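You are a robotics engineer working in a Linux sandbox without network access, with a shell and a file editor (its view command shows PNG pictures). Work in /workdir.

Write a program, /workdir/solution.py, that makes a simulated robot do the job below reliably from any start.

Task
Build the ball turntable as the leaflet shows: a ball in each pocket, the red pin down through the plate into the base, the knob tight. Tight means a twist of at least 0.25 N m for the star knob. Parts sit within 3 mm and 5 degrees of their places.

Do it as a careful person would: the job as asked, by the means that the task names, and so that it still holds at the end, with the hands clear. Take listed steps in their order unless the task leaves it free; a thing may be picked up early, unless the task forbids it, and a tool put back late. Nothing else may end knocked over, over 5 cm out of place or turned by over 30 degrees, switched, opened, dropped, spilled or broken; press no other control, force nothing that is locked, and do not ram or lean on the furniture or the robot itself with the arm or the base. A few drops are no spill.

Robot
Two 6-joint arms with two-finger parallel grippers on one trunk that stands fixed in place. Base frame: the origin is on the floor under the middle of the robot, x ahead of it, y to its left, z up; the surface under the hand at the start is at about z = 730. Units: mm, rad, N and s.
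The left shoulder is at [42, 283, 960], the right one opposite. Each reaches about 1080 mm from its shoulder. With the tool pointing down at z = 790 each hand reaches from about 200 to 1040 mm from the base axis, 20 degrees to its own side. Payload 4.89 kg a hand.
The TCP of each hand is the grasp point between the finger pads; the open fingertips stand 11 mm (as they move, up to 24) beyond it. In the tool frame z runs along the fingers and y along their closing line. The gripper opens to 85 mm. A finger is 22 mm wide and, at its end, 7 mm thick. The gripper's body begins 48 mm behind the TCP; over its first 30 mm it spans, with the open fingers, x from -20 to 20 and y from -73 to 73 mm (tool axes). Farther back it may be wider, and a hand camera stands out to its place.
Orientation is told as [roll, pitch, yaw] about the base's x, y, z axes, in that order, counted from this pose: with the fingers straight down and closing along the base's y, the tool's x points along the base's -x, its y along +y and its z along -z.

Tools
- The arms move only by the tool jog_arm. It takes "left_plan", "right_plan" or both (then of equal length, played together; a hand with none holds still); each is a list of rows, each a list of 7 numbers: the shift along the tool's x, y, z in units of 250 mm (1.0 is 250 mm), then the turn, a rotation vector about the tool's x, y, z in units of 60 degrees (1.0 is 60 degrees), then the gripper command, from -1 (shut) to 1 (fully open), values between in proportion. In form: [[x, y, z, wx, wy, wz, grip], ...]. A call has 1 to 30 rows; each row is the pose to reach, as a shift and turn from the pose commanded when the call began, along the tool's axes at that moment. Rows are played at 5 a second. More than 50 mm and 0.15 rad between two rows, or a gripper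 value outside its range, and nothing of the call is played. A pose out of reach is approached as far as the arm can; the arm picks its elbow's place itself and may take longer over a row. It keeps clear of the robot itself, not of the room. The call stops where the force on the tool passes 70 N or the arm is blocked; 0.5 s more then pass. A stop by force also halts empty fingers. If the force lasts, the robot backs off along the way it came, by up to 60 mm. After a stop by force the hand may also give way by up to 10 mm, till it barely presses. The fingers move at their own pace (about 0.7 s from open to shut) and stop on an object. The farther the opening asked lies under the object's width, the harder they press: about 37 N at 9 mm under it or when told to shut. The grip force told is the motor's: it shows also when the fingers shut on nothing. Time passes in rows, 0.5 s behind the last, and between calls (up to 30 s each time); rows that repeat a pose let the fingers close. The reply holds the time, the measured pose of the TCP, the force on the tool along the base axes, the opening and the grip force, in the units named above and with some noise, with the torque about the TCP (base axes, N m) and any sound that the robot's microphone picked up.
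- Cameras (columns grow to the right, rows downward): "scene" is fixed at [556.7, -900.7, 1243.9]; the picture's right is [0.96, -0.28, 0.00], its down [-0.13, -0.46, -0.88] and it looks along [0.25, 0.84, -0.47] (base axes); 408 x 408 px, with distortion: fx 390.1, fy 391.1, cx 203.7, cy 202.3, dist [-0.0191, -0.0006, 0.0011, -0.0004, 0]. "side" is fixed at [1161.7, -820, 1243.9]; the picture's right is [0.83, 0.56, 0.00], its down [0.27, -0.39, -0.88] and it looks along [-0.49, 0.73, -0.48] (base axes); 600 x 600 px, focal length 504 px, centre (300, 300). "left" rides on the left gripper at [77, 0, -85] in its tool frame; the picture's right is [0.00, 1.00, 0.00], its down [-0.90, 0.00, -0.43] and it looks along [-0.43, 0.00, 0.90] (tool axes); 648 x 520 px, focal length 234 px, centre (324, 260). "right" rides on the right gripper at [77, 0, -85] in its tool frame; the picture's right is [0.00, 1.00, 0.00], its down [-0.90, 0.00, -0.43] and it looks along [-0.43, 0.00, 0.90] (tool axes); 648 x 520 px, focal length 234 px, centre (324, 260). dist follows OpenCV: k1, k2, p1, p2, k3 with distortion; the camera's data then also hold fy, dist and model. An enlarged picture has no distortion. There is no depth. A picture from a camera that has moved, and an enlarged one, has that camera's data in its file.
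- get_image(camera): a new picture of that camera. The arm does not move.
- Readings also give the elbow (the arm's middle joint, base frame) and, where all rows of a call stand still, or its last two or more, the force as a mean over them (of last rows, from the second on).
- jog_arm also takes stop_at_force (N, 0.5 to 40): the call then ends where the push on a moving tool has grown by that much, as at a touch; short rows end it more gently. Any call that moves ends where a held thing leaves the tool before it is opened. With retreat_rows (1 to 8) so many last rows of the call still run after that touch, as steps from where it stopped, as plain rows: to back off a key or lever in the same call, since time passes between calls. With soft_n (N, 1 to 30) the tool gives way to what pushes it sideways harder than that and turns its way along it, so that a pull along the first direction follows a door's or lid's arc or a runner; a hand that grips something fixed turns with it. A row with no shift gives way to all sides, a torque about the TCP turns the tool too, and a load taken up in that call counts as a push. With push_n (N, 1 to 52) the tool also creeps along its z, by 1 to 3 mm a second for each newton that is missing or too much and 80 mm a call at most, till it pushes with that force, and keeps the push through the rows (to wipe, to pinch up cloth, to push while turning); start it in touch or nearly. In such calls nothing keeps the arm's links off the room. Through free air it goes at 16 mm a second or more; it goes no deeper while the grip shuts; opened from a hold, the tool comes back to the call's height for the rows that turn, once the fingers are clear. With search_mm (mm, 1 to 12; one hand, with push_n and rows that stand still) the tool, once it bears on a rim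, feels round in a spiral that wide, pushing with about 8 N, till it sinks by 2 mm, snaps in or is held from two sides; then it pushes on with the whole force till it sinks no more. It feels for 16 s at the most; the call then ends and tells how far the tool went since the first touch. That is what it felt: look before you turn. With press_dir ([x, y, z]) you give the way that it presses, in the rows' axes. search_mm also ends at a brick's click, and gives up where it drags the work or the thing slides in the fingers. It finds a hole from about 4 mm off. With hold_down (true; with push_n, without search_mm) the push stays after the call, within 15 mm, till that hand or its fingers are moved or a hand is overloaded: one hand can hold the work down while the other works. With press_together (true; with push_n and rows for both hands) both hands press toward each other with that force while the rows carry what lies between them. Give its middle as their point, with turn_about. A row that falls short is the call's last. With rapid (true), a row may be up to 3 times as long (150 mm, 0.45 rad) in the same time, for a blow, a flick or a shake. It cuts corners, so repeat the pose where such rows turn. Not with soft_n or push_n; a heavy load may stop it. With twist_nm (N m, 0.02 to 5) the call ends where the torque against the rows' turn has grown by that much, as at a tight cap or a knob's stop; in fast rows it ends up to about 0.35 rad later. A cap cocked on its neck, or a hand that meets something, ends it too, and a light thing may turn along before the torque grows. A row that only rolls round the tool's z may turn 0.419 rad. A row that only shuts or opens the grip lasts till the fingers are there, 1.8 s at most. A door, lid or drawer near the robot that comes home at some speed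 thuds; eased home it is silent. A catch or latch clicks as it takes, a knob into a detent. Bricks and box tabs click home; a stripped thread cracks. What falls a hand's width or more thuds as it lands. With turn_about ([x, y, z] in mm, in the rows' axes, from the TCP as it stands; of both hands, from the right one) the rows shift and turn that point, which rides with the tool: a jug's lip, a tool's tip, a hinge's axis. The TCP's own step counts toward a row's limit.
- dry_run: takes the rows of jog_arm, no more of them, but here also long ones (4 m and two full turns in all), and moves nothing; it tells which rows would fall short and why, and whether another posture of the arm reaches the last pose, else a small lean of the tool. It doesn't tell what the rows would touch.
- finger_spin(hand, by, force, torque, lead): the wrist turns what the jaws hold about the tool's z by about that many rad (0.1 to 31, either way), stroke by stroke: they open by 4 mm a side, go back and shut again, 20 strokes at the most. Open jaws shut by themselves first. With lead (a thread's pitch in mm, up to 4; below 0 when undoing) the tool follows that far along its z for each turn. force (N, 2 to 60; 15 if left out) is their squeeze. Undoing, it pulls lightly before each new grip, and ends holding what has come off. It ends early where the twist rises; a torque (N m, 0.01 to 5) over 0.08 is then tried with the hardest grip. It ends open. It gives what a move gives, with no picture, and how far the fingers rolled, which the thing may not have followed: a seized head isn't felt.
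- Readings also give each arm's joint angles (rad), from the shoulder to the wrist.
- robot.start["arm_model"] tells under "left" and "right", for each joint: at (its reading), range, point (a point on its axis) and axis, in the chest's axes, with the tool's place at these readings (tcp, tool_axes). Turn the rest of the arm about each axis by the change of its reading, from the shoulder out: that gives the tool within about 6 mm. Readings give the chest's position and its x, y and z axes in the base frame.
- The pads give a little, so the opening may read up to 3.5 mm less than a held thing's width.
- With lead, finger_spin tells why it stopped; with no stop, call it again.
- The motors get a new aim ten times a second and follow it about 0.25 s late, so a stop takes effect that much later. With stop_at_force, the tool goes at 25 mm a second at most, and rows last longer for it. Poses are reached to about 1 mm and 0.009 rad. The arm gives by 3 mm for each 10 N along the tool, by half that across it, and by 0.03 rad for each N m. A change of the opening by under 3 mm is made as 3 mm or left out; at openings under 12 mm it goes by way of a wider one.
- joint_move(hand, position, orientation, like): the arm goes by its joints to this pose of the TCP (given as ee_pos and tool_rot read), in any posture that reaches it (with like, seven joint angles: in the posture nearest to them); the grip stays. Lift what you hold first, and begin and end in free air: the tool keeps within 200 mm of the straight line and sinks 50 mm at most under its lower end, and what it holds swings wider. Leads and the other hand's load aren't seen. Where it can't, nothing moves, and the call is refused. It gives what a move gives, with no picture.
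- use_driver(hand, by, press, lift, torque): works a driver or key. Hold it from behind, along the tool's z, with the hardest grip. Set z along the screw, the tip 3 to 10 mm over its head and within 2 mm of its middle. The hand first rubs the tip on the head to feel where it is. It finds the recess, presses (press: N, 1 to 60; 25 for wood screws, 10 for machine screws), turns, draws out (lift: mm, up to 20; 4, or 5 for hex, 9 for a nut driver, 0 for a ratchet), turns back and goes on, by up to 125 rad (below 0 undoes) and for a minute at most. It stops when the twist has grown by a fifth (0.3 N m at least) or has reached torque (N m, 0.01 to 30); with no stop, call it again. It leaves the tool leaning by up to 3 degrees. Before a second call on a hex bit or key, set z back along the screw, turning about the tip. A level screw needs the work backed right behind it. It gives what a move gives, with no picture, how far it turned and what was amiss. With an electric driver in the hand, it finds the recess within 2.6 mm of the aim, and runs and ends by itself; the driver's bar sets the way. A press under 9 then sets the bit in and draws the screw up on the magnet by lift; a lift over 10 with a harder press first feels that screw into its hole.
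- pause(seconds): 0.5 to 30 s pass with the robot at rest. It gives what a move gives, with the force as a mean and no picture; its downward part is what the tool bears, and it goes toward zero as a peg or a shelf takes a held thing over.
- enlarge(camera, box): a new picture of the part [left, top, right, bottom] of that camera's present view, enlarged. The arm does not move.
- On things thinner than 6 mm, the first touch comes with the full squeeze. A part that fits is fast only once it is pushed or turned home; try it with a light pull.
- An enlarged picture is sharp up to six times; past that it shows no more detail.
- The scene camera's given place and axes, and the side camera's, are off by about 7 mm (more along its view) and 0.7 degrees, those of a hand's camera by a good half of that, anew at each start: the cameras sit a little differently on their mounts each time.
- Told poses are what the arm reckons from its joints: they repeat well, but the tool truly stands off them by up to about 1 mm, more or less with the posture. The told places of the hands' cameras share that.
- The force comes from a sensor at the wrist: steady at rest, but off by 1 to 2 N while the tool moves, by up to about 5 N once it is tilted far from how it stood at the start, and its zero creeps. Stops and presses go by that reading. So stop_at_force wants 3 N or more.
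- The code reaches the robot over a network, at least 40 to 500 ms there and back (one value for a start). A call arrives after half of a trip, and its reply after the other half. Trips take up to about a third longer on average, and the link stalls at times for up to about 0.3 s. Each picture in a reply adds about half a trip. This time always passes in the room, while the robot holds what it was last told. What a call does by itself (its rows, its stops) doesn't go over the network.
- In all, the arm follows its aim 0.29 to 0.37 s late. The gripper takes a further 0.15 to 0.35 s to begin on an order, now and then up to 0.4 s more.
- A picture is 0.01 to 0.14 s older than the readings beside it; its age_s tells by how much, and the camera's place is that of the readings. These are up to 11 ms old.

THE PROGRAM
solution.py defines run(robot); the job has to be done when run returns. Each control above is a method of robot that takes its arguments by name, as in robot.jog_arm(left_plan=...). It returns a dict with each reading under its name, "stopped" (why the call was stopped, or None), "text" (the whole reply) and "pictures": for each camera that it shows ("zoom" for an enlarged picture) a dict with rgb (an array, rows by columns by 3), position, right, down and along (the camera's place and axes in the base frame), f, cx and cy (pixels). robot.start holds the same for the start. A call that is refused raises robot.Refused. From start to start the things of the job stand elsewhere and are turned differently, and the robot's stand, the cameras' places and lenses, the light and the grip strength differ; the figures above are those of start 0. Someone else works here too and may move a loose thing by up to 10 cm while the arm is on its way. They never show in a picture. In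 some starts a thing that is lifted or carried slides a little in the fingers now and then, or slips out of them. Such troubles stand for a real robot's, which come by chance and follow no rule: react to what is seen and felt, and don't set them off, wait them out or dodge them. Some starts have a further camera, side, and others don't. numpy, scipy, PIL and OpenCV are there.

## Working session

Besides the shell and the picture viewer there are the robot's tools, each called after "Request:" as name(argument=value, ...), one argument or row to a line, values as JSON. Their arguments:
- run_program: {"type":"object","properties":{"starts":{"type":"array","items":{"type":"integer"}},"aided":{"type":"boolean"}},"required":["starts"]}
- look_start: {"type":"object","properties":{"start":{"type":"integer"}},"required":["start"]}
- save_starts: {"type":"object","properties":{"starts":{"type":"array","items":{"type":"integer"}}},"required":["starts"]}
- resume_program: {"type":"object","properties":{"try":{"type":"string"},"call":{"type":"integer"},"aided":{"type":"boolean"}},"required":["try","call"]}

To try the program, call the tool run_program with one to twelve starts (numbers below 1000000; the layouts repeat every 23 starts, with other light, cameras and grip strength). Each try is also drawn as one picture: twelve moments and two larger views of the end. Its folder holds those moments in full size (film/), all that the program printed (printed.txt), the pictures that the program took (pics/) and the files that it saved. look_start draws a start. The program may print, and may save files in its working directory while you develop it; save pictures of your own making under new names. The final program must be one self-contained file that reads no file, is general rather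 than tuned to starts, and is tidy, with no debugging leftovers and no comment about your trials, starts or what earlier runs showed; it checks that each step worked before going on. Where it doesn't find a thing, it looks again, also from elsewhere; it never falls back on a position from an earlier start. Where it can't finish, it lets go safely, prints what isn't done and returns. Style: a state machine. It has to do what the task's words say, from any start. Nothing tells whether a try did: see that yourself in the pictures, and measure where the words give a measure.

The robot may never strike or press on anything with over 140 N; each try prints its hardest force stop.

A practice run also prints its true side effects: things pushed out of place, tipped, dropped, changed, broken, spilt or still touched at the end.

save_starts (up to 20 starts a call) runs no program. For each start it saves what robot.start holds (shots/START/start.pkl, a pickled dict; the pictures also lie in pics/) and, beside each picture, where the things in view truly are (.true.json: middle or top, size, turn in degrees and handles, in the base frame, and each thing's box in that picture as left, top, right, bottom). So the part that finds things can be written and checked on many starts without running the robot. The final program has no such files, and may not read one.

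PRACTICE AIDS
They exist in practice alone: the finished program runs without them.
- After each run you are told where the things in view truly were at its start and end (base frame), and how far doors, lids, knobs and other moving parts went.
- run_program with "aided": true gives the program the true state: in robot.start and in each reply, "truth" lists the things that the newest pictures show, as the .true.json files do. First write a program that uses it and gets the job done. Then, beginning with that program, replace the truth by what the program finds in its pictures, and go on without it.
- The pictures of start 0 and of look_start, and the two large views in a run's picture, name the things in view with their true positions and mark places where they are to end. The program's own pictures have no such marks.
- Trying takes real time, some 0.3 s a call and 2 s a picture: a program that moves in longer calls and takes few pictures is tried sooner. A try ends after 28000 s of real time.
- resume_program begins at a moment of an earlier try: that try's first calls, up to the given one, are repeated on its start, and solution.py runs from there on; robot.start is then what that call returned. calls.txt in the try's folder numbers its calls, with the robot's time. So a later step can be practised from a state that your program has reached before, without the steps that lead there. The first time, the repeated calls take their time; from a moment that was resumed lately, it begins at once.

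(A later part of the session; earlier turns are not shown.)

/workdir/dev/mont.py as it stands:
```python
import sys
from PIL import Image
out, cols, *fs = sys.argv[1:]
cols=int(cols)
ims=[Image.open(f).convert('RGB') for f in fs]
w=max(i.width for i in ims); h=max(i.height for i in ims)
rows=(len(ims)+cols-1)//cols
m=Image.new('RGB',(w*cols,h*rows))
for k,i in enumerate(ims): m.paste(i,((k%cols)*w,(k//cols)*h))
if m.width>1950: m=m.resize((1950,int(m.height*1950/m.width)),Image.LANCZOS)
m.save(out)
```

View /workdir/pics/m.png

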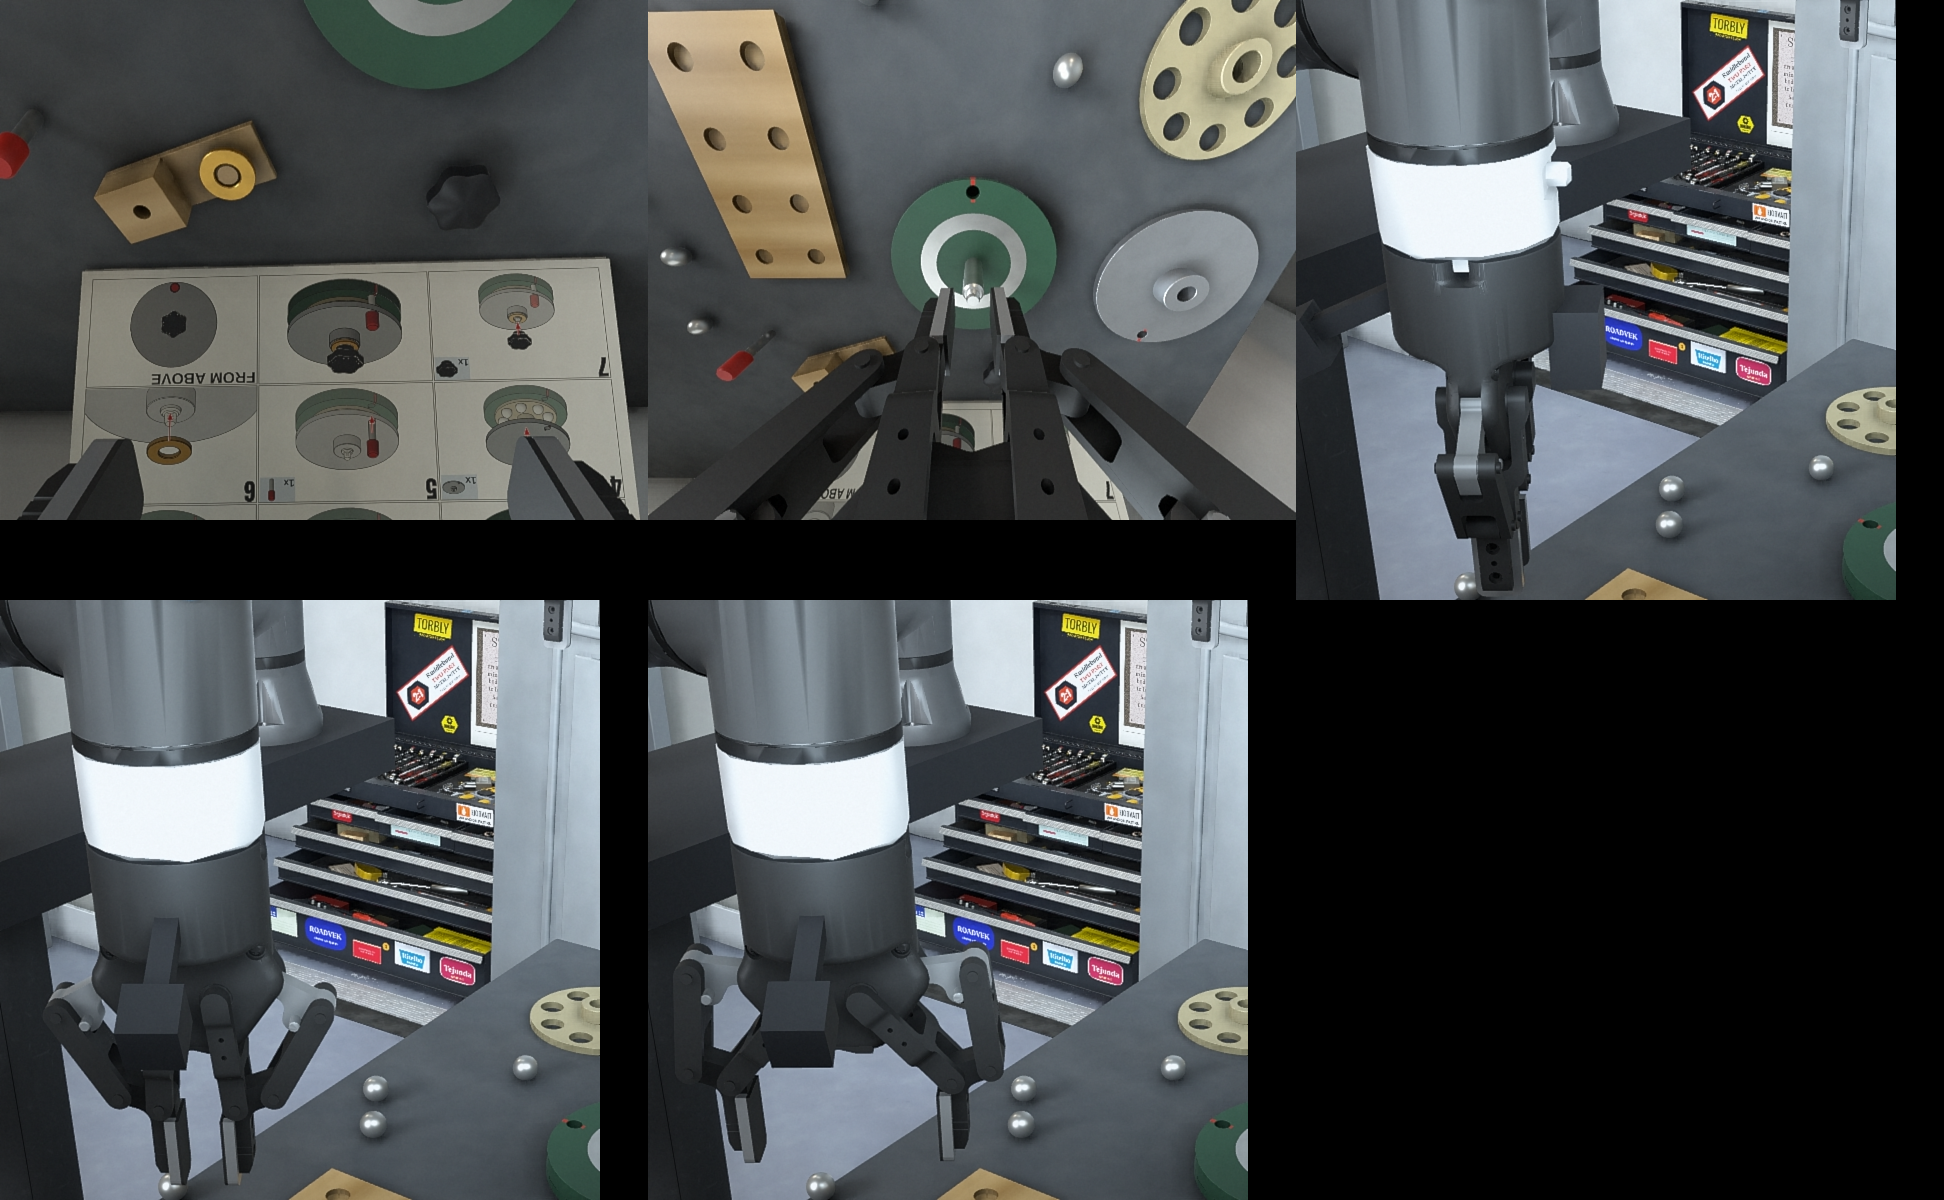

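```bash
cd /workdir; cat > dev/exlib.py <<'EOF'
import numpy as np, time
from scipy.spatial.transform import Rotation as Rot
np.set_printoptions(suppress=True, linewidth=200)
R0 = np.diag([-1., 1., -1.])
def rpy(r): return Rot.from_euler('xyz', r).as_matrix() @ R0
def ori(yaw=0, pitch=0, roll=0): return rpy(np.radians([roll, pitch, yaw]))
class Ex:
    def __init__(s, robot):
        s.r = robot; s.last = robot.start; s.g = {h: min(1., s.last[h+'_width']/42.5-1) for h in ('left','right')}
        s.cmd = {h: s.pose(h) for h in ('left','right')}
    def pose(s, h): return np.array(s.last[h + '_ee_pos']), rpy(s.last[h + '_tool_rot'])
    def rep(s, h, tag=''):
        p1, R1 = s.pose(h); p, R = s.cmd[h]
        print(h[0], tag, np.round(p, 1), 'err', np.round(p1 - p, 1), np.round(1000*Rot.from_matrix(R1 @ R.T).as_rotvec()), 'w', s.last[h + '_width'], s.last[h+'_grip_force'], 'F', s.last[h + '_ft_force'], s.last['stopped'] or '', 't', s.last['t'])
    def go(s, h, p, R=None, w=None, step=45, hold=0, quiet=False, **kw):
        p0, Ra = s.cmd[h]
        if R is None: R = Ra
        if w is not None: s.g[h] = w / 42.5 - 1
        p = np.array(p, float)
        d = Ra.T @ (p - p0); rv = Rot.from_matrix(Ra.T @ R).as_rotvec()
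        n = int(max(1, np.ceil(np.linalg.norm(d) / step), np.ceil(np.linalg.norm(rv) / .14)))
        rows = [[*(d * k / n / 250), *(rv * k / n / np.radians(60)), s.g[h]] for k in range(1, n + 1)]
        rows += [rows[-1]] * hold
        s.last = s.r.jog_arm(**{h + '_plan': [[float(x) for x in r] for r in rows]}, **kw)
        s.cmd[h] = (p, R)
        if not quiet: s.rep(h, 'go')
        if s.last['stopped']: s.cmd[h] = s.pose(h)
        return s.last
    def pause(s, h, t=1):
        s.last = s.r.pause(seconds=t); s.rep(h, 'pause')
    def zoom(s, h, P, rad):
        p, R = s.pose(h)
        c = p + R @ [77, 0, -85]; d = np.array(P) - c
        x, y, z = d @ R @ [0, 1, 0], d @ R @ [-.9026, 0, -.4305], d @ R @ [-.4305, 0, .9026]
        u, v, hw = 324 + 233.5 * x / z, 260 + 233.5 * y / z, max(54, 233.5 * rad / z * 1.25)
        return s.r.enlarge(camera=h, box=[int(u - hw), int(v - hw * .8), int(u + hw), int(v + hw * .8)])
EOF
cat dev/exlib.py > solution.py; cat >> solution.py <<'EOF'
def run(robot):
    e = Ex(robot); h='right'
    e.go(h, [850, -92, 870], ori(0, 0))
    for i in range(3): e.pause(h, 1)
    for i in range(3): e.go(h, [850, -92, 870], ori(0, 0))
    for i in range(8): e.go(h, [850+.3*(i+1), -92, 870], ori(0, 0))
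    for i in range(6): e.go(h, [852.4, -92+.3*(i+1), 870], ori(0, 0))
    for i in range(6): e.go(h, [852.4, -90.2, 870-4*(i+1)], ori(0, 0))
    for i in range(3):
        e.go(h, [850, -92, 900], ori(0, 0), hold=2); e.go(h, [850, -92, 850], ori(0, 0), hold=2)
    for i in range(2):
        e.go(h, [800, -200, 900], ori(0, 0), hold=2); e.go(h, [850, -92, 850], ori(0, 0), hold=2)
    e.zoom(h, [850,-92,760], 85)
    e.zoom(h, [850,-92,800], 20)
    e.go(h, [800, -92, 880], ori(0, -45))
    e.go(h, [790, -92, 850], ori(0, -45))
    e.zoom(h, [850,-92,775], 60)
    e.go(h, [790, -92, 900], ori(0, -20))
    e.go(h, [900, -300, 850], ori(0, -20))
    e.zoom(h, [978,-214,745], 25)
    e.zoom(h, [947,-331,760], 35)
    e.go(h, [900, -200, 880], ori(0, -30))
    e.go(h, [960, -59, 840], ori(0, -30))
    e.zoom(h, [997,-59,745], 30)
    e.go(h, [900, -200, 880], ori(0, -30))
    e.go(h, [700, -400, 950], ori(0, 0))
    h='left'
    e.go(h, [707, 87, 800], ori(0, 0))
    e.zoom(h, [707,87,740], 60)
    e.go(h, [879, 107, 820], ori(0, 0))
    e.zoom(h, [879,107,740], 80)
EOF
```

```text
(no output)
```

Request:
run_program(
  starts=[0],
  aided=true,
)

```text
start 0: the program ran to its end; ended at 78 s after 55 calls; force stops 0; side effects: none; picture: runs/004_start0/film.png
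truly, at the start (base frame, mm): ball cage middle [707.0, 87.0, 739.0], turned 8.0 degrees; steel ball middle [599.0, -295.0, 740.0], turned -1.0 degrees; steel ball middle [706.0, -27.0, 740.0], turned 142.0 degrees; steel ball middle [781.0, -413.0, 740.0], turned -150.0 degrees; steel ball middle [632.0, -116.0, 740.0], turned 65.0 degrees; steel ball middle [660.0, -158.0, 740.0], turned -80.0 degrees; steel ball middle [763.0, -458.0, 740.0], turned 72.0 degrees; steel ball middle [929.0, -398.0, 740.0], turned -89.0 degrees; steel ball middle [845.0, -378.0, 740.0], turned -158.0 degrees; turntable plate middle [879.0, 107.0, 742.0], turned 79.0 degrees; thrust washer middle [978.0, -214.0, 748.0], turned 19.0 degrees; index pin middle [947.0, -331.0, 759.0], turned 84.0 degrees; star knob middle [997.0, -59.0, 743.0], turned -117.0 degrees; ball holder middle [770.0, -268.0, 735.0], turned -90.0 degrees; turntable base middle [850.0, -92.0, 768.0], turned -90.0 degrees
truly, at the end (base frame, mm): ball cage middle [707.0, 87.0, 739.0], turned 8.0 degrees; steel ball middle [599.0, -295.0, 740.0], turned -1.0 degrees; steel ball middle [706.0, -27.0, 740.0], turned 142.0 degrees; steel ball middle [781.0, -413.0, 740.0], turned -150.0 degrees; steel ball middle [632.0, -116.0, 740.0], turned 65.0 degrees; steel ball middle [660.0, -158.0, 740.0], turned -80.0 degrees; steel ball middle [763.0, -458.0, 740.0], turned 72.0 degrees; steel ball middle [929.0, -398.0, 740.0], turned -89.0 degrees; steel ball middle [845.0, -378.0, 740.0], turned -158.0 degrees; turntable plate middle [879.0, 107.0, 742.0], turned 79.0 degrees; thrust washer middle [978.0, -214.0, 748.0], turned 19.0 degrees; index pin middle [947.0, -331.0, 759.0], turned 84.0 degrees; star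 knob middle [997.0, -59.0, 743.0], turned -117.0 degrees; turntable base middle [850.0, -92.0, 768.0], turned -90.0 degrees; ball holder middle [770.0, -268.0, 735.0], turned -90.0 degrees; turntable leaflet middle [1163.0, -136.0, 863.0], turned -89.0 degrees
  0.  -0.4] [0. 0. 0.] w 85.1 0.0 F [0.4, 0.1, 0.1]  t 29.5
r go [852.4 -90.2 866. ] err [-0.2 -0.1  0.2] [0. 2. 0.] w 85.1 0.0 F [0.1, 0.1, 0.3]  t 30.6
r go [852.4 -90.2 862. ] err [-0.2 -0.1  0.4] [0. 0. 0.] w 85.1 0.0 F [0.1, 0.0, 0.1]  t 31.8
r go [852.4 -90.2 858. ] err [-0.2 -0.3  0.1] [0. 0. 0.] w 85.1 0.1 F [0.7, 0.0, 0.5]  t 33.0
r go [852.4 -90.2 854. ] err [-0.1  0.  -0.2] [0. 2. 0.] w 85.1 0.0 F [0.2, 0.5, 0.4]  t 34.1
r go [852.4 -90.2 850. ] err [-0.3 -0.2 -0.2] [0. 0. 0.] w 85.1 0.0 F [0.4, 0.4, 0.5]  t 35.3
r go [852.4 -90.2 846. ] err [ 0.  -0.1 -0.1] [0. 0. 0.] w 85.1 0.0 F [0.3, 0.4, 0.3]  t 36.4
r go [850. -92. 900.] err [-0.1  0.2  0.1] [0. 2. 0.] w 85.1 0.1 F [0.0, -0.1, -0.4]  t 38.1
r go [850. -92. 850.] err [-0.1  0.3 -0.2] [0. 0. 0.] w 85.1 0.0 F [0.2, -0.1, 0.5]  t 39.9
r go [850. -92. 900.] err [-0.1  0.2  0.1] [0. 0. 0.] w 85.1 0.0 F [0.4, 0.6, -0.1]  t 41.6
r go [850. -92. 850.] err [0.  0.2 0. ] [0. 0. 0.] w 85.1 0.0 F [0.5, 0.6, 0.2]  t 43.4
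r go [850. -92. 900.] err [-0.1  0.  -0.2] [0. 2. 0.] w 85.1 0.1 F [0.3, 0.4, -0.5]  t 45.1
r go [850. -92. 850.] err [ 0.1 -0.1  0.1] [0. 0. 0.] w 85.1 0.0 F [0.0, 0.1, 0.0]  t 46.9
r go [ 800. -200.  900.] err [ 0.4 -0.3 -0.4] [0. 0. 0.] w 85.1 0.1 F [0.2, 0.7, 0.2]  t 48.9
r go [850. -92. 850.] err [-0.3  0.7 -0.6] [0. 2. 0.] w 85.1 0.0 F [-0.3, 0.3, 0.2]  t 50.8
r go [ 800. -200.  900.] err [-0.1 -0.1 -0.1] [0. 0. 0.] w 85.1 0.0 F [-0.3, 0.5, -0.2]  t 52.8
r go [850. -92. 850.] err [-0.5  0.  -0.4] [0. 0. 0.] w 85.1 0.1 F [0.0, 0.1, -0.1]  t 54.7
r go [800. -92. 880.] err [-0.4  0.1  0.2] [-1.  2.  2.] w 85.1 0.0 F [-0.4, 0.4, -0.2]  t 58.0
r go [790. -92. 850.] err [-0.6  0.  -0.3] [-1.  2.  4.] w 85.1 0.0 F [0.1, 0.3, 0.0]  t 59.1
r go [790. -92. 900.] err [-0.7  0.   0. ] [-2.  0.  0.] w 85.1 0.0 F [-0.1, 0.2, -0.3]  t 61.4
r go [ 900. -300.  850.] err [-0.3  0.1 -0.2] [-0.  0.  1.] w 85.1 0.0 F [0.4, 0.5, 0.2]  t 63.5
r go [ 900. -200.  880.] err [ 0.1  0.  -0.3] [ 2.  2. -1.] w 85.1 0.0 F [0.4, 0.1, -0.2]  t 66.1
r go [960. -59. 840.] err [-0.6  0.7 -0.1] [0. 4. 0.] w 85.1 0.0 F [0.4, 0.1, 0.5]  t 67.8
r go [ 900. -200.  880.] err [ 0.1  0.  -0.3] [4. 1. 0.] w 85.1 0.1 F [0.2, 0.3, -0.4]  t 70.1
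r go [ 700. -400.  950.] err [-0.6  0.1  0.7] [ 2. -2.  0.] w 85.1 0.1 F [0.2, 0.0, 0.1]  t 72.5
l go [707.  87. 800.] err [-0.9 -0.8 -0.5] [ 2.  2. -0.] w 85.1 0.0 F [0.1, -0.8, 1.4]  t 74.6
l go [879. 107. 820.] err [-0.1  0.3  0. ] [ 0.  4. -2.] w 85.1 0.1 F [0.3, -0.6, 0.7]  t 76.8
```

```bash
cd /workdir; head -21 runs/004_start0/printed.txt | cut -c1-80; cd runs/004_start0/pics; ls *zoom.png;  python3 ../../../dev/mont.py /workdir/pics/m.png 3 $(ls *.png | grep -v ^000)
```

```text
r go [850. -92. 870.] err [ 0.2 -0.9  0.4] [0. 0. 0.] w 85.1 0.0 F [-0.1, 0.1, 0
r pause [850. -92. 870.] err [ 0.2 -0.9  0.3] [0. 0. 0.] w 85.1 0.0 F [-0.3, 0.0
r pause [850. -92. 870.] err [ 0.2 -0.9  0.3] [0. 0. 0.] w 85.1 0.1 F [-0.1, 0.0
r pause [850. -92. 870.] err [ 0.2 -0.9  0.3] [0. 0. 0.] w 85.1 0.0 F [-0.1, 0.1
r go [850. -92. 870.] err [-0.4  0.4 -0.3] [0. 0. 0.] w 85.1 0.0 F [0.5, -0.2, 0
r go [850. -92. 870.] err [-0.4  0.4 -0.2] [0. 0. 0.] w 85.1 0.2 F [0.6, -0.3, 0
r go [850. -92. 870.] err [-0.4  0.4 -0.3] [0. 0. 0.] w 85.1 0.0 F [0.4, -0.2, 0
r go [850.3 -92.  870. ] err [ 0.   0.2 -0.4] [0. 2. 0.] w 85.1 0.1 F [0.1, -0.3
r go [850.6 -92.  870. ] err [-0.2  0.2 -0.4] [0. 0. 0.] w 85.1 0.0 F [0.1, 0.1,
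r go [850.9 -92.  870. ] err [-0.5  0.2 -0.4] [0. 0. 0.] w 85.1 0.2 F [0.3, 0.0,
r go [851.2 -92.  870. ] err [-0.8  0.2 -0.4] [0. 0. 0.] w 85.1 0.0 F [0.3, 0.2,
r go [851.5 -92.  870. ] err [ 0.  -0.1 -0.3] [0. 0. 0.] w 85.1 0.1 F [-0.1, 0.2
r go [851.8 -92.  870. ] err [-0.4 -0.1 -0.3] [0. 0. 0.] w 85.1 0.0 F [0.0, 0.0,
r go [852.1 -92.  870. ] err [-0.6 -0.1 -0.3] [0. 0. 0.] w 85.1 0.0 F [0.2, 0.2,
r go [852.4 -92.  870. ] err [ 0.4  0.4 -0.2] [0. 0. 0.] w 85.1 0.1 F [-0.1, -0.
r go [852.4 -91.7 870. ] err [ 0.3  0.1 -0.2] [0. 0. 0.] w 85.1 0.0 F [0.1, -0.2
r go [852.4 -91.4 870. ] err [ 0.3 -0.2 -0.2] [0. 0. 0.] w 85.1 0.0 F [0.0, -0.1
r go [852.4 -91.1 870. ] err [ 0.3 -0.5 -0.2] [0. 0. 0.] w 85.1 0.1 F [0.2, -0.3
r go [852.4 -90.8 870. ] err [-0.2  0.6 -0.4] [0. 0. 0.] w 85.1 0.1 F [0.4, -0.1
r go [852.4 -90.5 870. ] err [-0.2  0.3 -0.4] [0. 0. 0.] w 85.1 0.1 F [0.4, 0.1,
r go [852.4 -90.2 870. ] err [-0.2  0.  -0.4] [0. 0. 0.] w 85.1 0.0 F [0.4, 0.1,
047_zoom.png
048_zoom.png
052_zoom.png
056_zoom.png
057_zoom.png
060_zoom.png
065_zoom.png
068_zoom.png
```

View /workdir/pics/m.png

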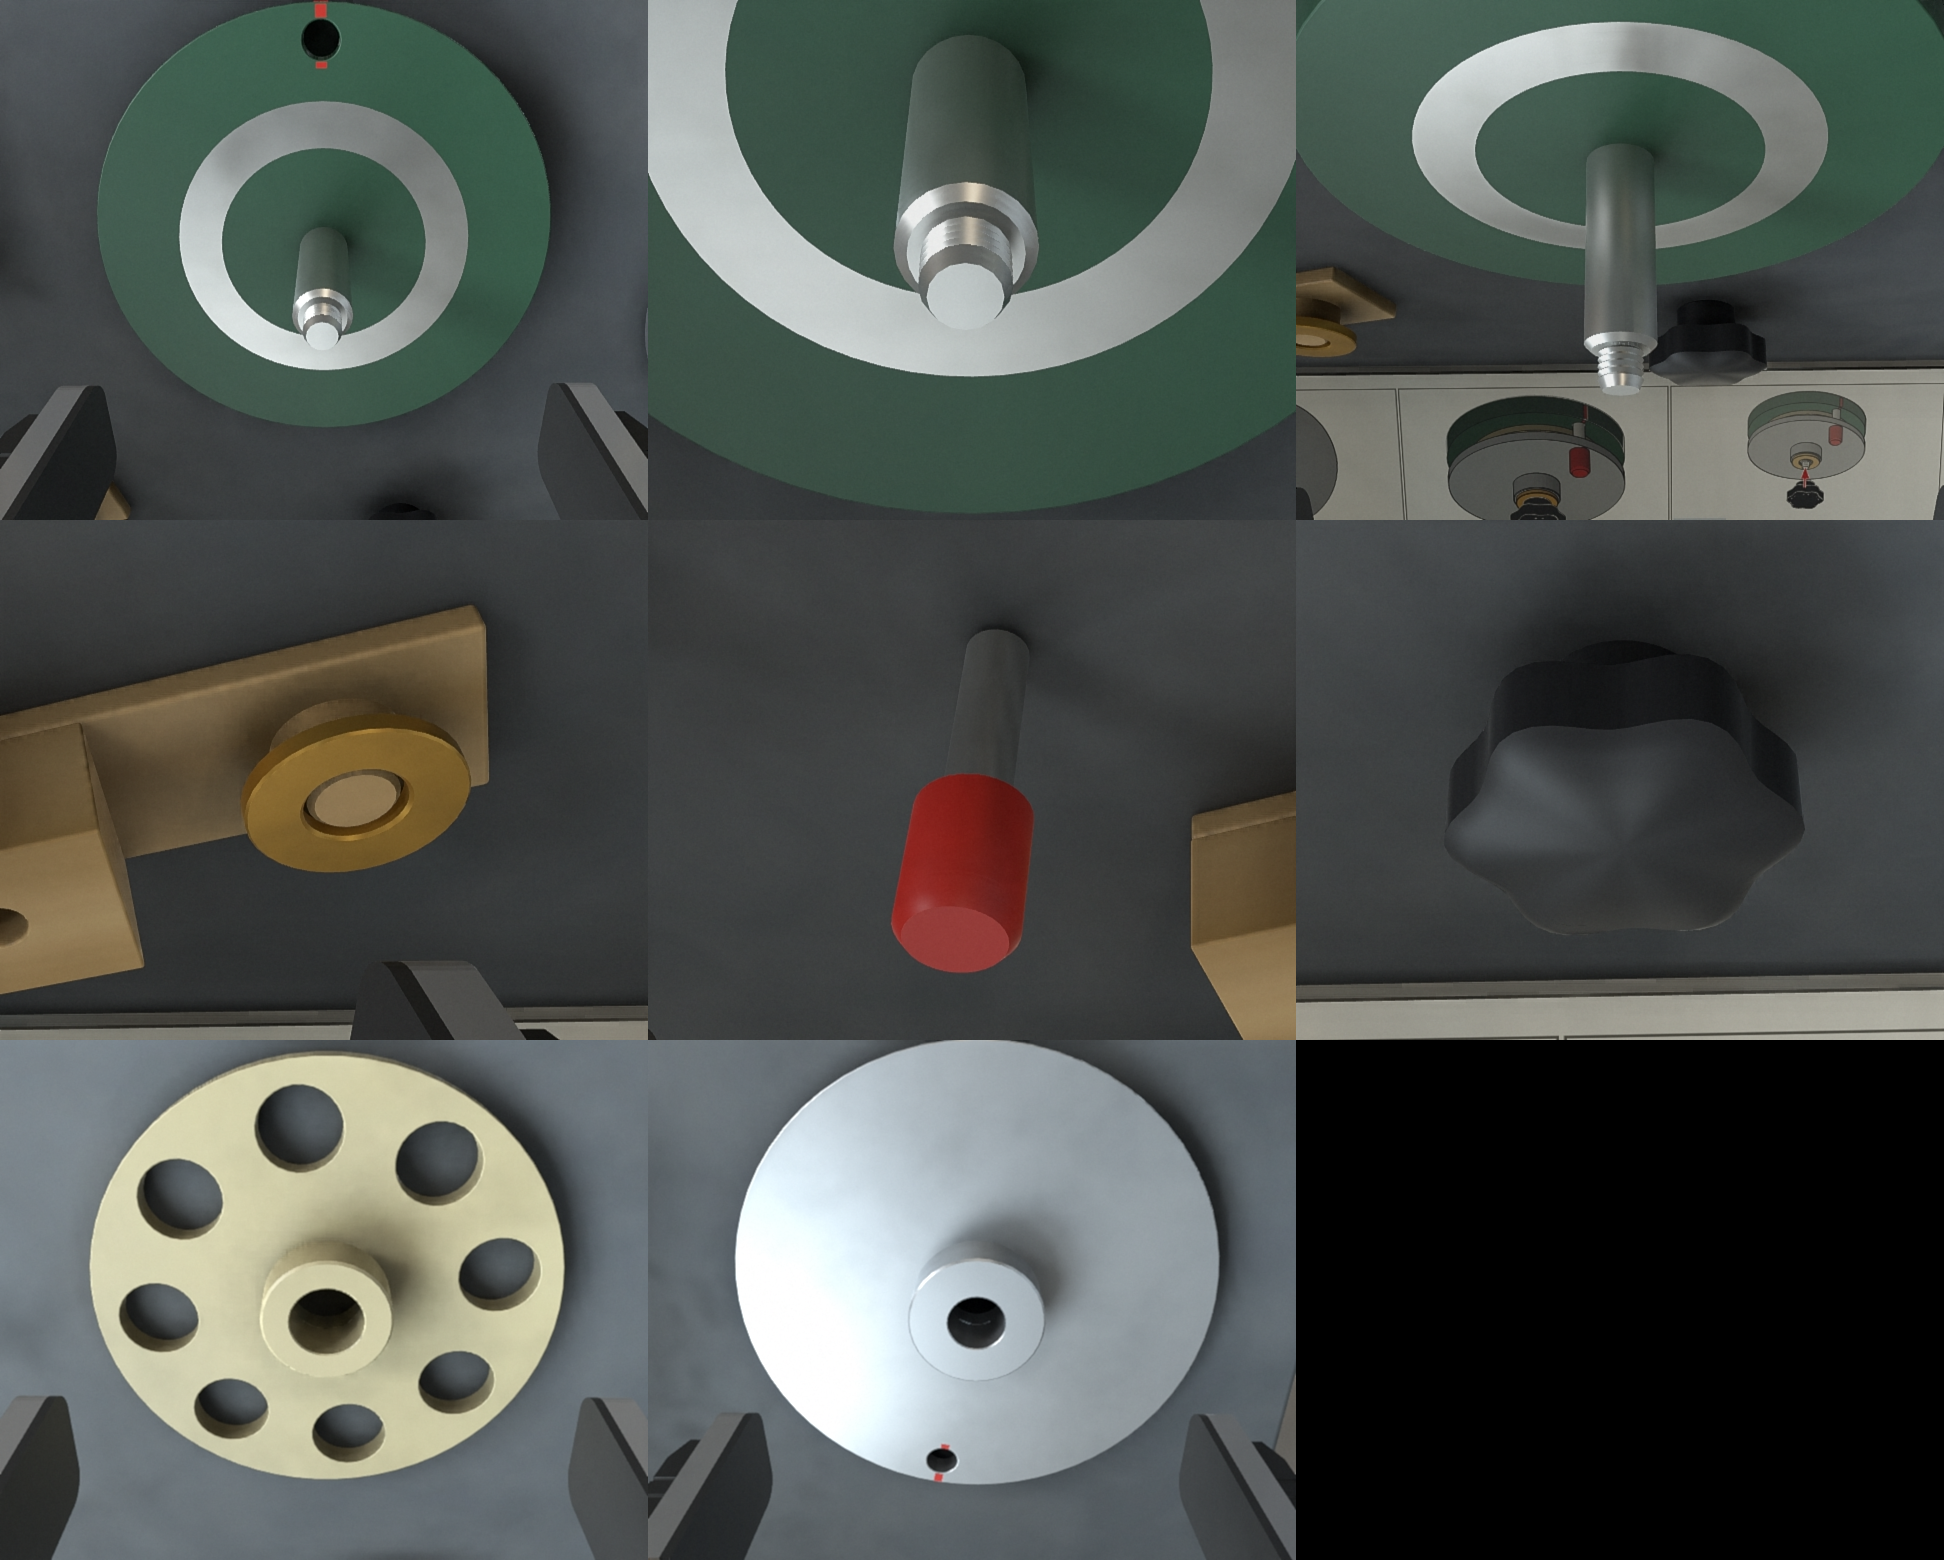

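```bash
cd /workdir; cat >> dev/exlib.py <<'EOF'
import pickle
DATA=[]
def snap(e, h, P, rad, tag):
    r = e.zoom(h, P, rad) if rad else e.r.get_image(camera=h)
    pic = list(r['pictures'].values())[0]
    DATA.append(dict(tag=tag, hand=h, pic=pic, pose=e.pose(h), cmd=e.cmd[h], w=e.last[h+'_width'], truth=r.get('truth')))
    pickle.dump(DATA, open('data.pkl','wb'))
def tilted(yaw, tilt, az):
    a=np.radians(az); return Rot.from_rotvec(np.radians(tilt)*np.array([np.sin(a),-np.cos(a),0])).as_matrix() @ ori(yaw)
def aim(e, h, P, R, dist, off=20):
    a=np.radians(off); d=R@np.array([-np.sin(a),0,np.cos(a)])
    c=np.array(P)-dist*d
    e.go(h, c-R@[77,0,-85], R, quiet=True, hold=1)
EOF
cat dev/exlib.py > solution.py; cat >> solution.py <<'EOF'
def run(robot):
    e = Ex(robot); h='right'
    B=np.array([850,-92,752.])
    e.go(h, [800, -150, 900], ori(0, 0))
    for yaw,tilt,dist,off in [(0,0,200,25),(-50,0,200,25),(-100,0,200,25),(20,0,280,20),(70,0,200,25),(130,0,200,25),(20,25,220,20),(20,45,240,20),(90,25,230,20),(-60,25,230,20)]:
        aim(e,h,B,tilted(yaw,tilt,20),dist,off); snap(e,h,B,85,'base')
    aim(e,h,B,tilted(0,0,20),200,25); snap(e,h,B,0,'base')
    snap(e,h,B+[0,0,45],15,'spindle'); snap(e,h,B+[-63,0,0],15,'hole')
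    aim(e,h,B+[0,0,40],tilted(20,50,20),170,20); snap(e,h,B+[0,0,30],35,'spindle')
    e.go(h, [800, -200, 900], ori(0, 0))
    for P,tag,rad in [([947,-331,760],'pin',35),([978,-214,748],'washer',25),([997,-59,745],'knob',30),([845,-378,740],'ball',15)]:
        for yaw,tilt,dist,off in [(10,15,200,20),(10,45,220,20),(100,30,200,20)]:
            aim(e,h,P,tilted(yaw,tilt,10),dist+(50 if tag=='knob' and tilt==45 else 0),off); snap(e,h,P,rad,tag)
        e.go(h, [850, -250, 900], ori(0, -10), quiet=True)
    e.go(h, [700, -400, 950], ori(0, 0))
    h='left'
    e.go(h, [750, 0, 900], ori(0, 0))
    for yaw,tilt,dist,off in [(-30,15,200,25),(30,15,200,25),(-100,15,200,25),(-30,15,290,20),(-30,40,240,20),(-140,20,200,25),(70,20,200,25)]:
        aim(e,h,B,tilted(yaw,tilt,-30),dist,off); snap(e,h,B,85,'base')
    for P,tag,rad in [([707,87,738],'cage',60),([879,107,740],'plate',80)]:
        e.go(h, [750, 100, 900], ori(0, 0), quiet=True)
        for yaw,tilt,dist,off in [(-20,0,180,25),(-20,40,220,20),(70,0,180,25)]:
            aim(e,h,P,tilted(yaw,tilt,-20),dist,off); snap(e,h,P,rad,tag)
EOF
```

```text
(no output)
```

Request:
run_program(
  starts=[0],
  aided=true,
)

```text
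start 0: the program crashed; ended at 140 s after 79 calls; force stops 0; side effects: turn base is still touched; picture: runs/005_start0/film.png
truly, at the start (base frame, mm): ball cage middle [707.0, 87.0, 739.0], turned 8.0 degrees; steel ball middle [599.0, -295.0, 740.0], turned -1.0 degrees; steel ball middle [706.0, -27.0, 740.0], turned 142.0 degrees; steel ball middle [781.0, -413.0, 740.0], turned -150.0 degrees; steel ball middle [632.0, -116.0, 740.0], turned 65.0 degrees; steel ball middle [660.0, -158.0, 740.0], turned -80.0 degrees; steel ball middle [763.0, -458.0, 740.0], turned 72.0 degrees; steel ball middle [929.0, -398.0, 740.0], turned -89.0 degrees; steel ball middle [845.0, -378.0, 740.0], turned -158.0 degrees; turntable plate middle [879.0, 107.0, 742.0], turned 79.0 degrees; thrust washer middle [978.0, -214.0, 748.0], turned 19.0 degrees; index pin middle [947.0, -331.0, 759.0], turned 84.0 degrees; star knob middle [997.0, -59.0, 743.0], turned -117.0 degrees; ball holder middle [770.0, -268.0, 735.0], turned -90.0 degrees; turntable base middle [850.0, -92.0, 768.0], turned -90.0 degrees
truly, at the end (base frame, mm): ball cage middle [707.0, 87.0, 739.0], turned 8.0 degrees; steel ball middle [599.0, -295.0, 740.0], turned -1.0 degrees; steel ball middle [706.0, -27.0, 740.0], turned 142.0 degrees; steel ball middle [781.0, -413.0, 740.0], turned -150.0 degrees; steel ball middle [632.0, -116.0, 740.0], turned 65.0 degrees; steel ball middle [660.0, -158.0, 740.0], turned -80.0 degrees; steel ball middle [763.0, -458.0, 740.0], turned 72.0 degrees; steel ball middle [929.0, -398.0, 740.0], turned -89.0 degrees; steel ball middle [845.0, -378.0, 740.0], turned -158.0 degrees; turntable plate middle [879.0, 107.0, 742.0], turned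 79.0 degrees; thrust washer middle [978.0, -214.0, 748.0], turned 19.0 degrees; index pin middle [947.0, -331.0, 759.0], turned 84.0 degrees; star knob middle [997.0, -59.0, 743.0], turned -117.0 degrees; turntable base middle [850.0, -93.0, 768.0], turned -90.0 degrees; ball holder middle [770.0, -268.0, 735.0], turned -90.0 degrees; pin block middle [988.0, -242.0, 745.0], turned -71.0 degrees
r go [ 800. -150.  900.] err [ 0.2 -0.8  0.7] [0. 0. 0.] w 85.1 0.1 F [0.1, 0.3, 0.1]  t 3.1
r go [ 800. -200.  900.] err [-0.4  0.1  0.6] [ 4. -0. -2.] w 85.1 0.0 F [0.4, 0.1, 0.3]  t 49.3
r go [ 700. -400.  950.] err [-7.  -5.6  0.9] [ 3. -4. -7.] w 85.1 0.1 F [0.1, 0.5, 0.7]  t 102.4
l go [750.   0. 900.] err [-0.1  0.3  0. ] [0. 0. 0.] w 85.1 0.1 F [-0.2, -0.5, 0.9]  t 105.6
Traceback (most recent call last):
  File "solution.py", line 72, in run
    aim(e,h,P,tilted(yaw,tilt,-20),dist,off); snap(e,h,P,rad,tag)
                                              ~~~~^^^^^^^^^^^^^^^
  File "solution.py", line 40, in snap
    r = e.zoom(h, P, rad) if rad else e.r.get_image(camera=h)
        ~~~~~~^^^^^^^^^^^
  File "solution.py", line 36, in zoom
    return s.r.enlarge(camera=h, box=[int(u - hw), int(v - hw * .8), int(u + hw), int(v + hw * .8)])
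           ~~~~~~~~~~~^^^^^^^^^^^^^^^^^^^^^^^^^^^^^^^^^^^^^^^^^^^^^^^^^^^^^^^^^^^^^^^^^^^^^^^^^^^^^^
Refused: 2347 is not a number from 0 to 648
```

```bash
cd /workdir; python3 -c "
import pickle,numpy as np
np.set_printoptions(suppress=True,precision=1)
D=pickle.load(open('runs/005_start0/data.pkl','rb'))
for i,d in enumerate(D): print(i,d['tag'],d['hand'],d['pose'][0],d['pose'][0]-d['cmd'][0],d['pic']['rgb'].shape,d['pic']['f'],d['pic']['cx'],d['pic']['cy'])
"; tail -22 runs/005_start0/calls.txt | tr '\n' ';'
```

```text
0 base right [842.2 -91.7 848.6] [-0.3  0.3  0.3] (520, 648, 3) 610.2 326.6 265.2
1 base right [845.2 -86.  848.8] [0.  0.2 0.5] (520, 648, 3) 612.7 325.3 267.9
2 base right [851.5 -84.2 848.3] [0.2 0.4 0. ] (520, 648, 3) 610.2 324.0 265.2
3 base right [832.7 -98.  930.3] [0.3 0.4 0.2] (520, 648, 3) 850.2 327.6 347.4
4 base right [847.8 -99.2 848.5] [ 0.4 -0.1  0.2] (520, 648, 3) 610.2 324.0 267.8
5 base right [854.5 -97.8 848.5] [-0.3 -0.   0.2] (520, 648, 3) 610.2 326.6 267.8
6 base right [ 803.3 -109.   863.4] [0.1 0.1 0.3] (520, 648, 3) 666.6 325.4 327.1
7 base right [ 753.1 -127.2  847.9] [-0.1  0.   0.1] (520, 648, 3) 731.1 325.6 332.0
8 base right [ 798.1 -112.9  870.7] [ 0.1 -0.3  0.1] (520, 648, 3) 697.4 325.5 327.2
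9 base right [ 797.  -109.2  870.5] [-0.1  0.3 -0.2] (520, 648, 3) 697.4 325.5 327.2
10 base right [842.2 -91.7 848.5] [-0.3  0.3  0.2] (520, 648, 3) 233.5 324.0 260.0
11 spindle right [842.2 -91.7 848.5] [-0.3  0.3  0.2] (520, 648, 3) 1395.8 330.0 107.6
12 hole right [842.2 -91.7 848.5] [-0.3  0.3  0.2] (520, 648, 3) 1395.8 324.0 735.2
13 spindle right [ 807.4 -106.9  855. ] [-0.2  0.5  0.5] (520, 648, 3) 1282.4 329.5 457.7
14 pin right [ 929.1 -334.8  861.6] [ 0.2 -0.6 -0.1] (520, 648, 3) 1401.2 318.0 398.0
15 pin right [ 863.1 -345.8  847.3] [-0.4 -0.1 -0. ] (520, 648, 3) 1401.2 324.0 398.0
16 pin right [ 895.1 -331.8  849. ] [ 0.3 -0.3 -0.1] (520, 648, 3) 1401.2 324.0 398.0
17 washer right [ 960.  -216.8  849.9] [0.1 0.4 0.2] (520, 648, 3) 1401.2 330.0 398.0
18 washer right [ 893.9 -229.   835.8] [-0.6 -0.3  0.5] (520, 648, 3) 1395.8 324.0 400.5
19 washer right [ 926.  -214.2  837.5] [0.2 0.3 0.4] (520, 648, 3) 1395.8 324.0 400.5
20 knob right [973.3 -68.  848.1] [-5.6 -5.8  1.4] (520, 648, 3) 1401.2 294.0 368.0
21 knob right [863.5 -87.2 855.6] [-5.3 -5.6  2.1] (520, 648, 3) 1401.2 300.0 398.0
22 knob right [939.5 -65.3 836.1] [-5.3 -5.8  2. ] (520, 648, 3) 1395.8 359.9 376.6
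23 ball right [ 820.1 -386.7  843.2] [-6.8 -5.5  1.5] (520, 648, 3) 1401.2 300.0 362.0
24 ball right [ 755.  -398.   828.9] [-6.5 -5.3  1.6] (520, 648, 3) 1401.2 300.0 386.0
25 ball right [ 786.4 -383.7  830.4] [-6.4 -5.2  1.3] (520, 648, 3) 1401.2 366.0 386.0
26 base left [821.9 -76.1 843.2] [-0.2 -0.2  0.2] (520, 648, 3) 610.2 324.0 267.8
27 base left [821.5 -82.7 844.5] [-0.5  0.7  0.5] (520, 648, 3) 612.7 327.9 267.9
28 base left [829.7 -72.1 844.6] [-0.1  0.1  0.3] (520, 648, 3) 612.7 325.3 265.2
29 base left [789.3 -56.6 927.7] [-0.1  0.4  0.3] (520, 648, 3) 879.8 327.8 346.7
30 base left [768.2 -45.  856.2] [-0.2 -0.1 -0.2] (520, 648, 3) 727.2 324.0 330.1
31 base left [826.6 -70.2 843.3] [-0.5  0.4 -0. ] (520, 648, 3) 610.2 324.0 267.8
32 base left [822.8 -76.2 843.5] [4.  6.4 0.6] (520, 648, 3) 602.9 325.3 281.9
33 cage left [823.4 -77.6 841.6] [ 115.5 -164.3   25.5] (520, 648, 3) 963.8 846.1 -553.0
34 cage left [841.7 -85.7 852.9] [ 207.  -199.    20.5] (520, 648, 3) 1173.1 864.0 -501.0
57 102.4 s jog_arm;58 105.6 s jog_arm;59 108.5 s jog_arm;60 108.9 s enlarge;61 111.9 s jog_arm;62 112.2 s enlarge;63 117.0 s jog_arm;64 117.4 s enlarge;65 120.5 s jog_arm;66 120.8 s enlarge;67 123.0 s jog_arm;68 123.4 s enlarge;69 127.5 s jog_arm;70 127.9 s enlarge;71 130.6 s jog_arm;72 130.9 s enlarge;73 132.3 s jog_arm;74 133.4 s jog_arm;75 133.8 s enlarge;76 135.3 s jog_arm;77 135.7 s enlarge;78 139.7 s jog_arm;
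```

View /workdir/runs/005_start0/film.png

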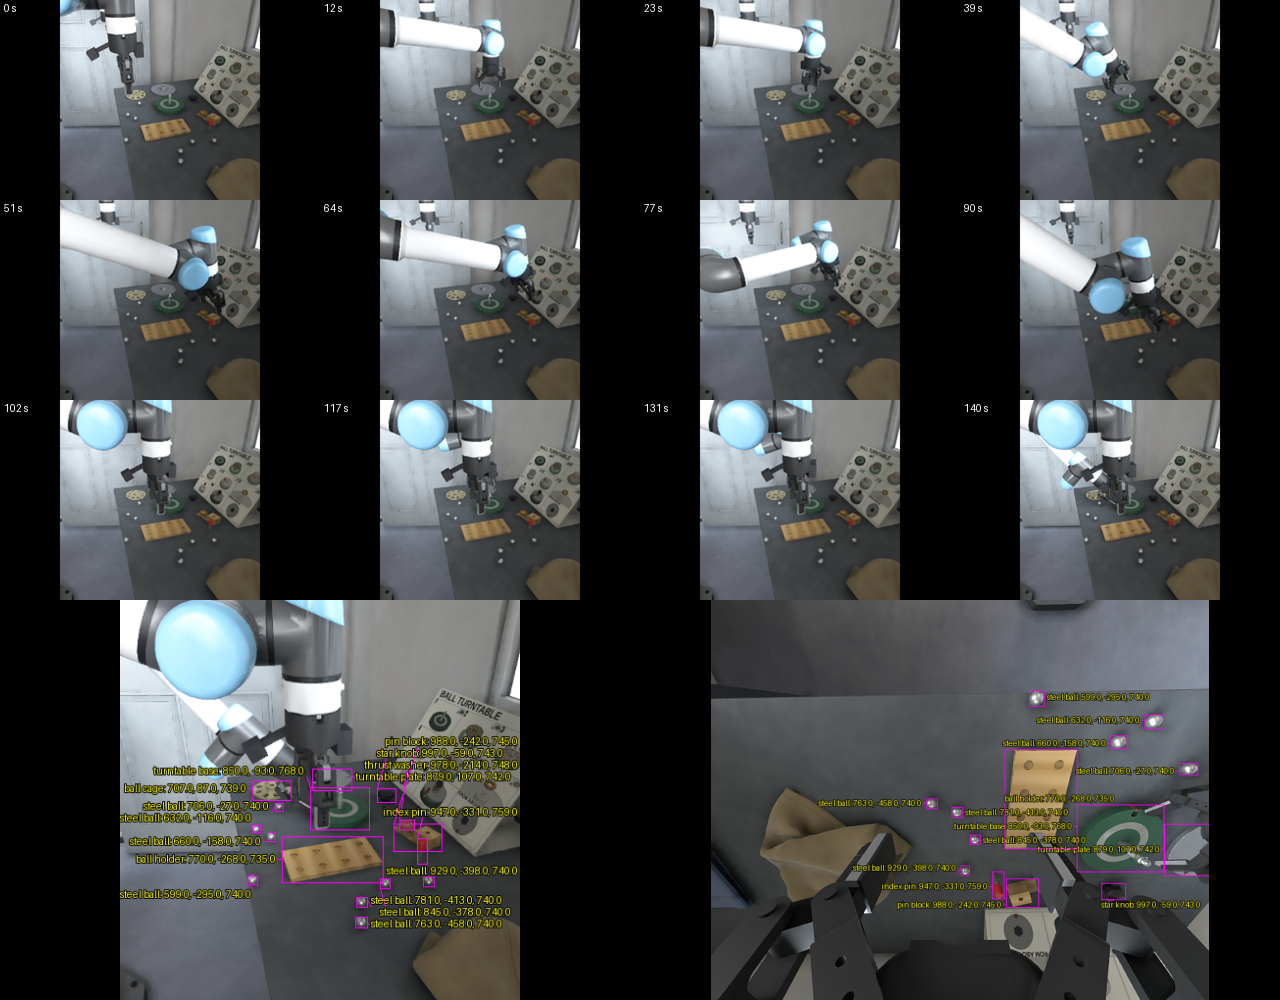

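```bash
cd /workdir; cat > dev/cal0.py <<'EOF'
import pickle,numpy as np,cv2
from scipy.spatial.transform import Rotation as Rot
from scipy.optimize import least_squares
np.set_printoptions(suppress=True,precision=2,linewidth=200)
D=pickle.load(open('runs/005_start0/data.pkl','rb'))
def cam(d,c):
    p=d['pic']; A=np.array([p['right'],p['down'],p['along']]).T
    return p['position']+A@c[:3], A@Rot.from_rotvec(c[3:6]/1000).as_matrix()
def proj(d,c,P):
    o,A=cam(d,c); q=(P-o)@A; p=d['pic']; f=p['f']*(1+(c[6]/1000 if len(c)>6 else 0))
    return np.stack([p['cx']+f*q[...,0]/q[...,2]-.5,p['cy']+f*q[...,1]/q[...,2]-.5],-1)
def circ(C,r,a): return np.array(C)+r*np.stack([np.cos(a),np.sin(a),0*a],-1)
def edges(d,c,C,r,a,L):
    uv=proj(d,c,circ(C,r,a)); t=proj(d,c,circ(C,r,a+.01))-uv; n=np.stack([t[:,1],-t[:,0]],1); n/=np.linalg.norm(n,axis=1)[:,None]
    s=np.arange(-L,L+.1,.5); m=(uv[:,None]+s[None,:,None]*n[:,None]).astype('f4')
    im=cv2.GaussianBlur(d['pic']['rgb'].astype('f4'),(0,0),1)
    pr=cv2.remap(im,m[...,0],m[...,1],cv2.INTER_LINEAR,borderValue=(np.nan,)*3)
    g=np.linalg.norm(pr[:,2:]-pr[:,:-2],axis=2); g=np.nan_to_num(g); k=g[:,1:-1].argmax(1)+1; i=np.arange(len(a))
    off=.5*(g[i,k-1]-g[i,k+1])/(g[i,k-1]-2*g[i,k]+g[i,k+1]-1e-9)
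    ok=(g[i,k]>6)&(abs(off)<1)
    return a[ok],(uv+(s[k+1]+off*.5)[:,None]*n)[ok],n[ok]
if __name__=='__main__':
  out={}
  for hand,idx in (('right',range(0,10)),('left',range(26,32))):
    x=np.array([0,0,0,0,0,0,0, 850,-92,752, 34,48,75.])
    a=np.linspace(0,2*np.pi,90,endpoint=False)
    for L in (22,15,8,4,3):
        E=[(i,j,edges(D[i],x[:7],x[7:10],x[10+j],a,L)) for i in idx for j in range(3)]
        def res(x):
            return np.concatenate([((proj(D[i],x[:7],circ(x[7:10],x[10+j],e[0]))-e[1])*e[2]).sum(1)*(1 if j<2 else .2) for i,j,e in E]+[[(x[12]-75)*30]])
        r=least_squares(res,x,loss='cauchy',f_scale=max(.3,L/8)); x=r.x
    print(hand,x,np.median(abs(r.fun)))
    out[hand]=x
    for i in idx:
        rr=least_squares(lambda y:np.concatenate([((proj(D[i],x[:7],circ(y,x[10+j],e[0]))-e[1])*e[2]).sum(1) for ii,j,e in E if ii==i and j<2]),x[7:10],loss='cauchy',f_scale=.3)
        print('  ',i,rr.x-x[7:10],np.median(abs(rr.fun)).round(2))
  pickle.dump(out,open('dev/cal0.pkl','wb'))
EOF
python3 dev/cal0.py
```

```text
right [  1.39   0.24   4.49   3.07 -10.09   6.89  -9.97 849.62 -93.05 748.87  34.23  48.46  75.47] 0.14104995490935698
   0 [-0.06  0.12  0.15] 0.1
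   1 [-0.03  0.02  0.07] 0.09
   2 [-0.3  -0.02  0.08] 0.13
   3 [-0.01  0.04  0.03] 0.1
   4 [ 0.09 -0.02  0.17] 0.09
   5 [-0.02 -0.06 -0.18] 0.11
   6 [0.08 0.1  0.01] 0.1
   7 [ 0.21 -0.02 -0.11] 0.09
   8 [-0.06 -0.09  0.06] 0.11
   9 [ 0.09 -0.02 -0.19] 0.1
left [  0.34  -1.54  -2.29  -0.65  -4.27  -2.25  -2.06 849.49 -91.87 749.88  33.96  48.29  75.  ] 0.13479454268113217
   26 [ 0.02 -0.13  0.09] 0.17
   27 [-0.06  0.04  0.02] 0.14
   28 [ 0.2  -0.02 -0.26] 0.15
   29 [ 0.1  -0.03 -0.25] 0.2
   30 [-0.17  0.04  0.12] 0.12
   31 [-0.04  0.04  0.04] 0.15
```

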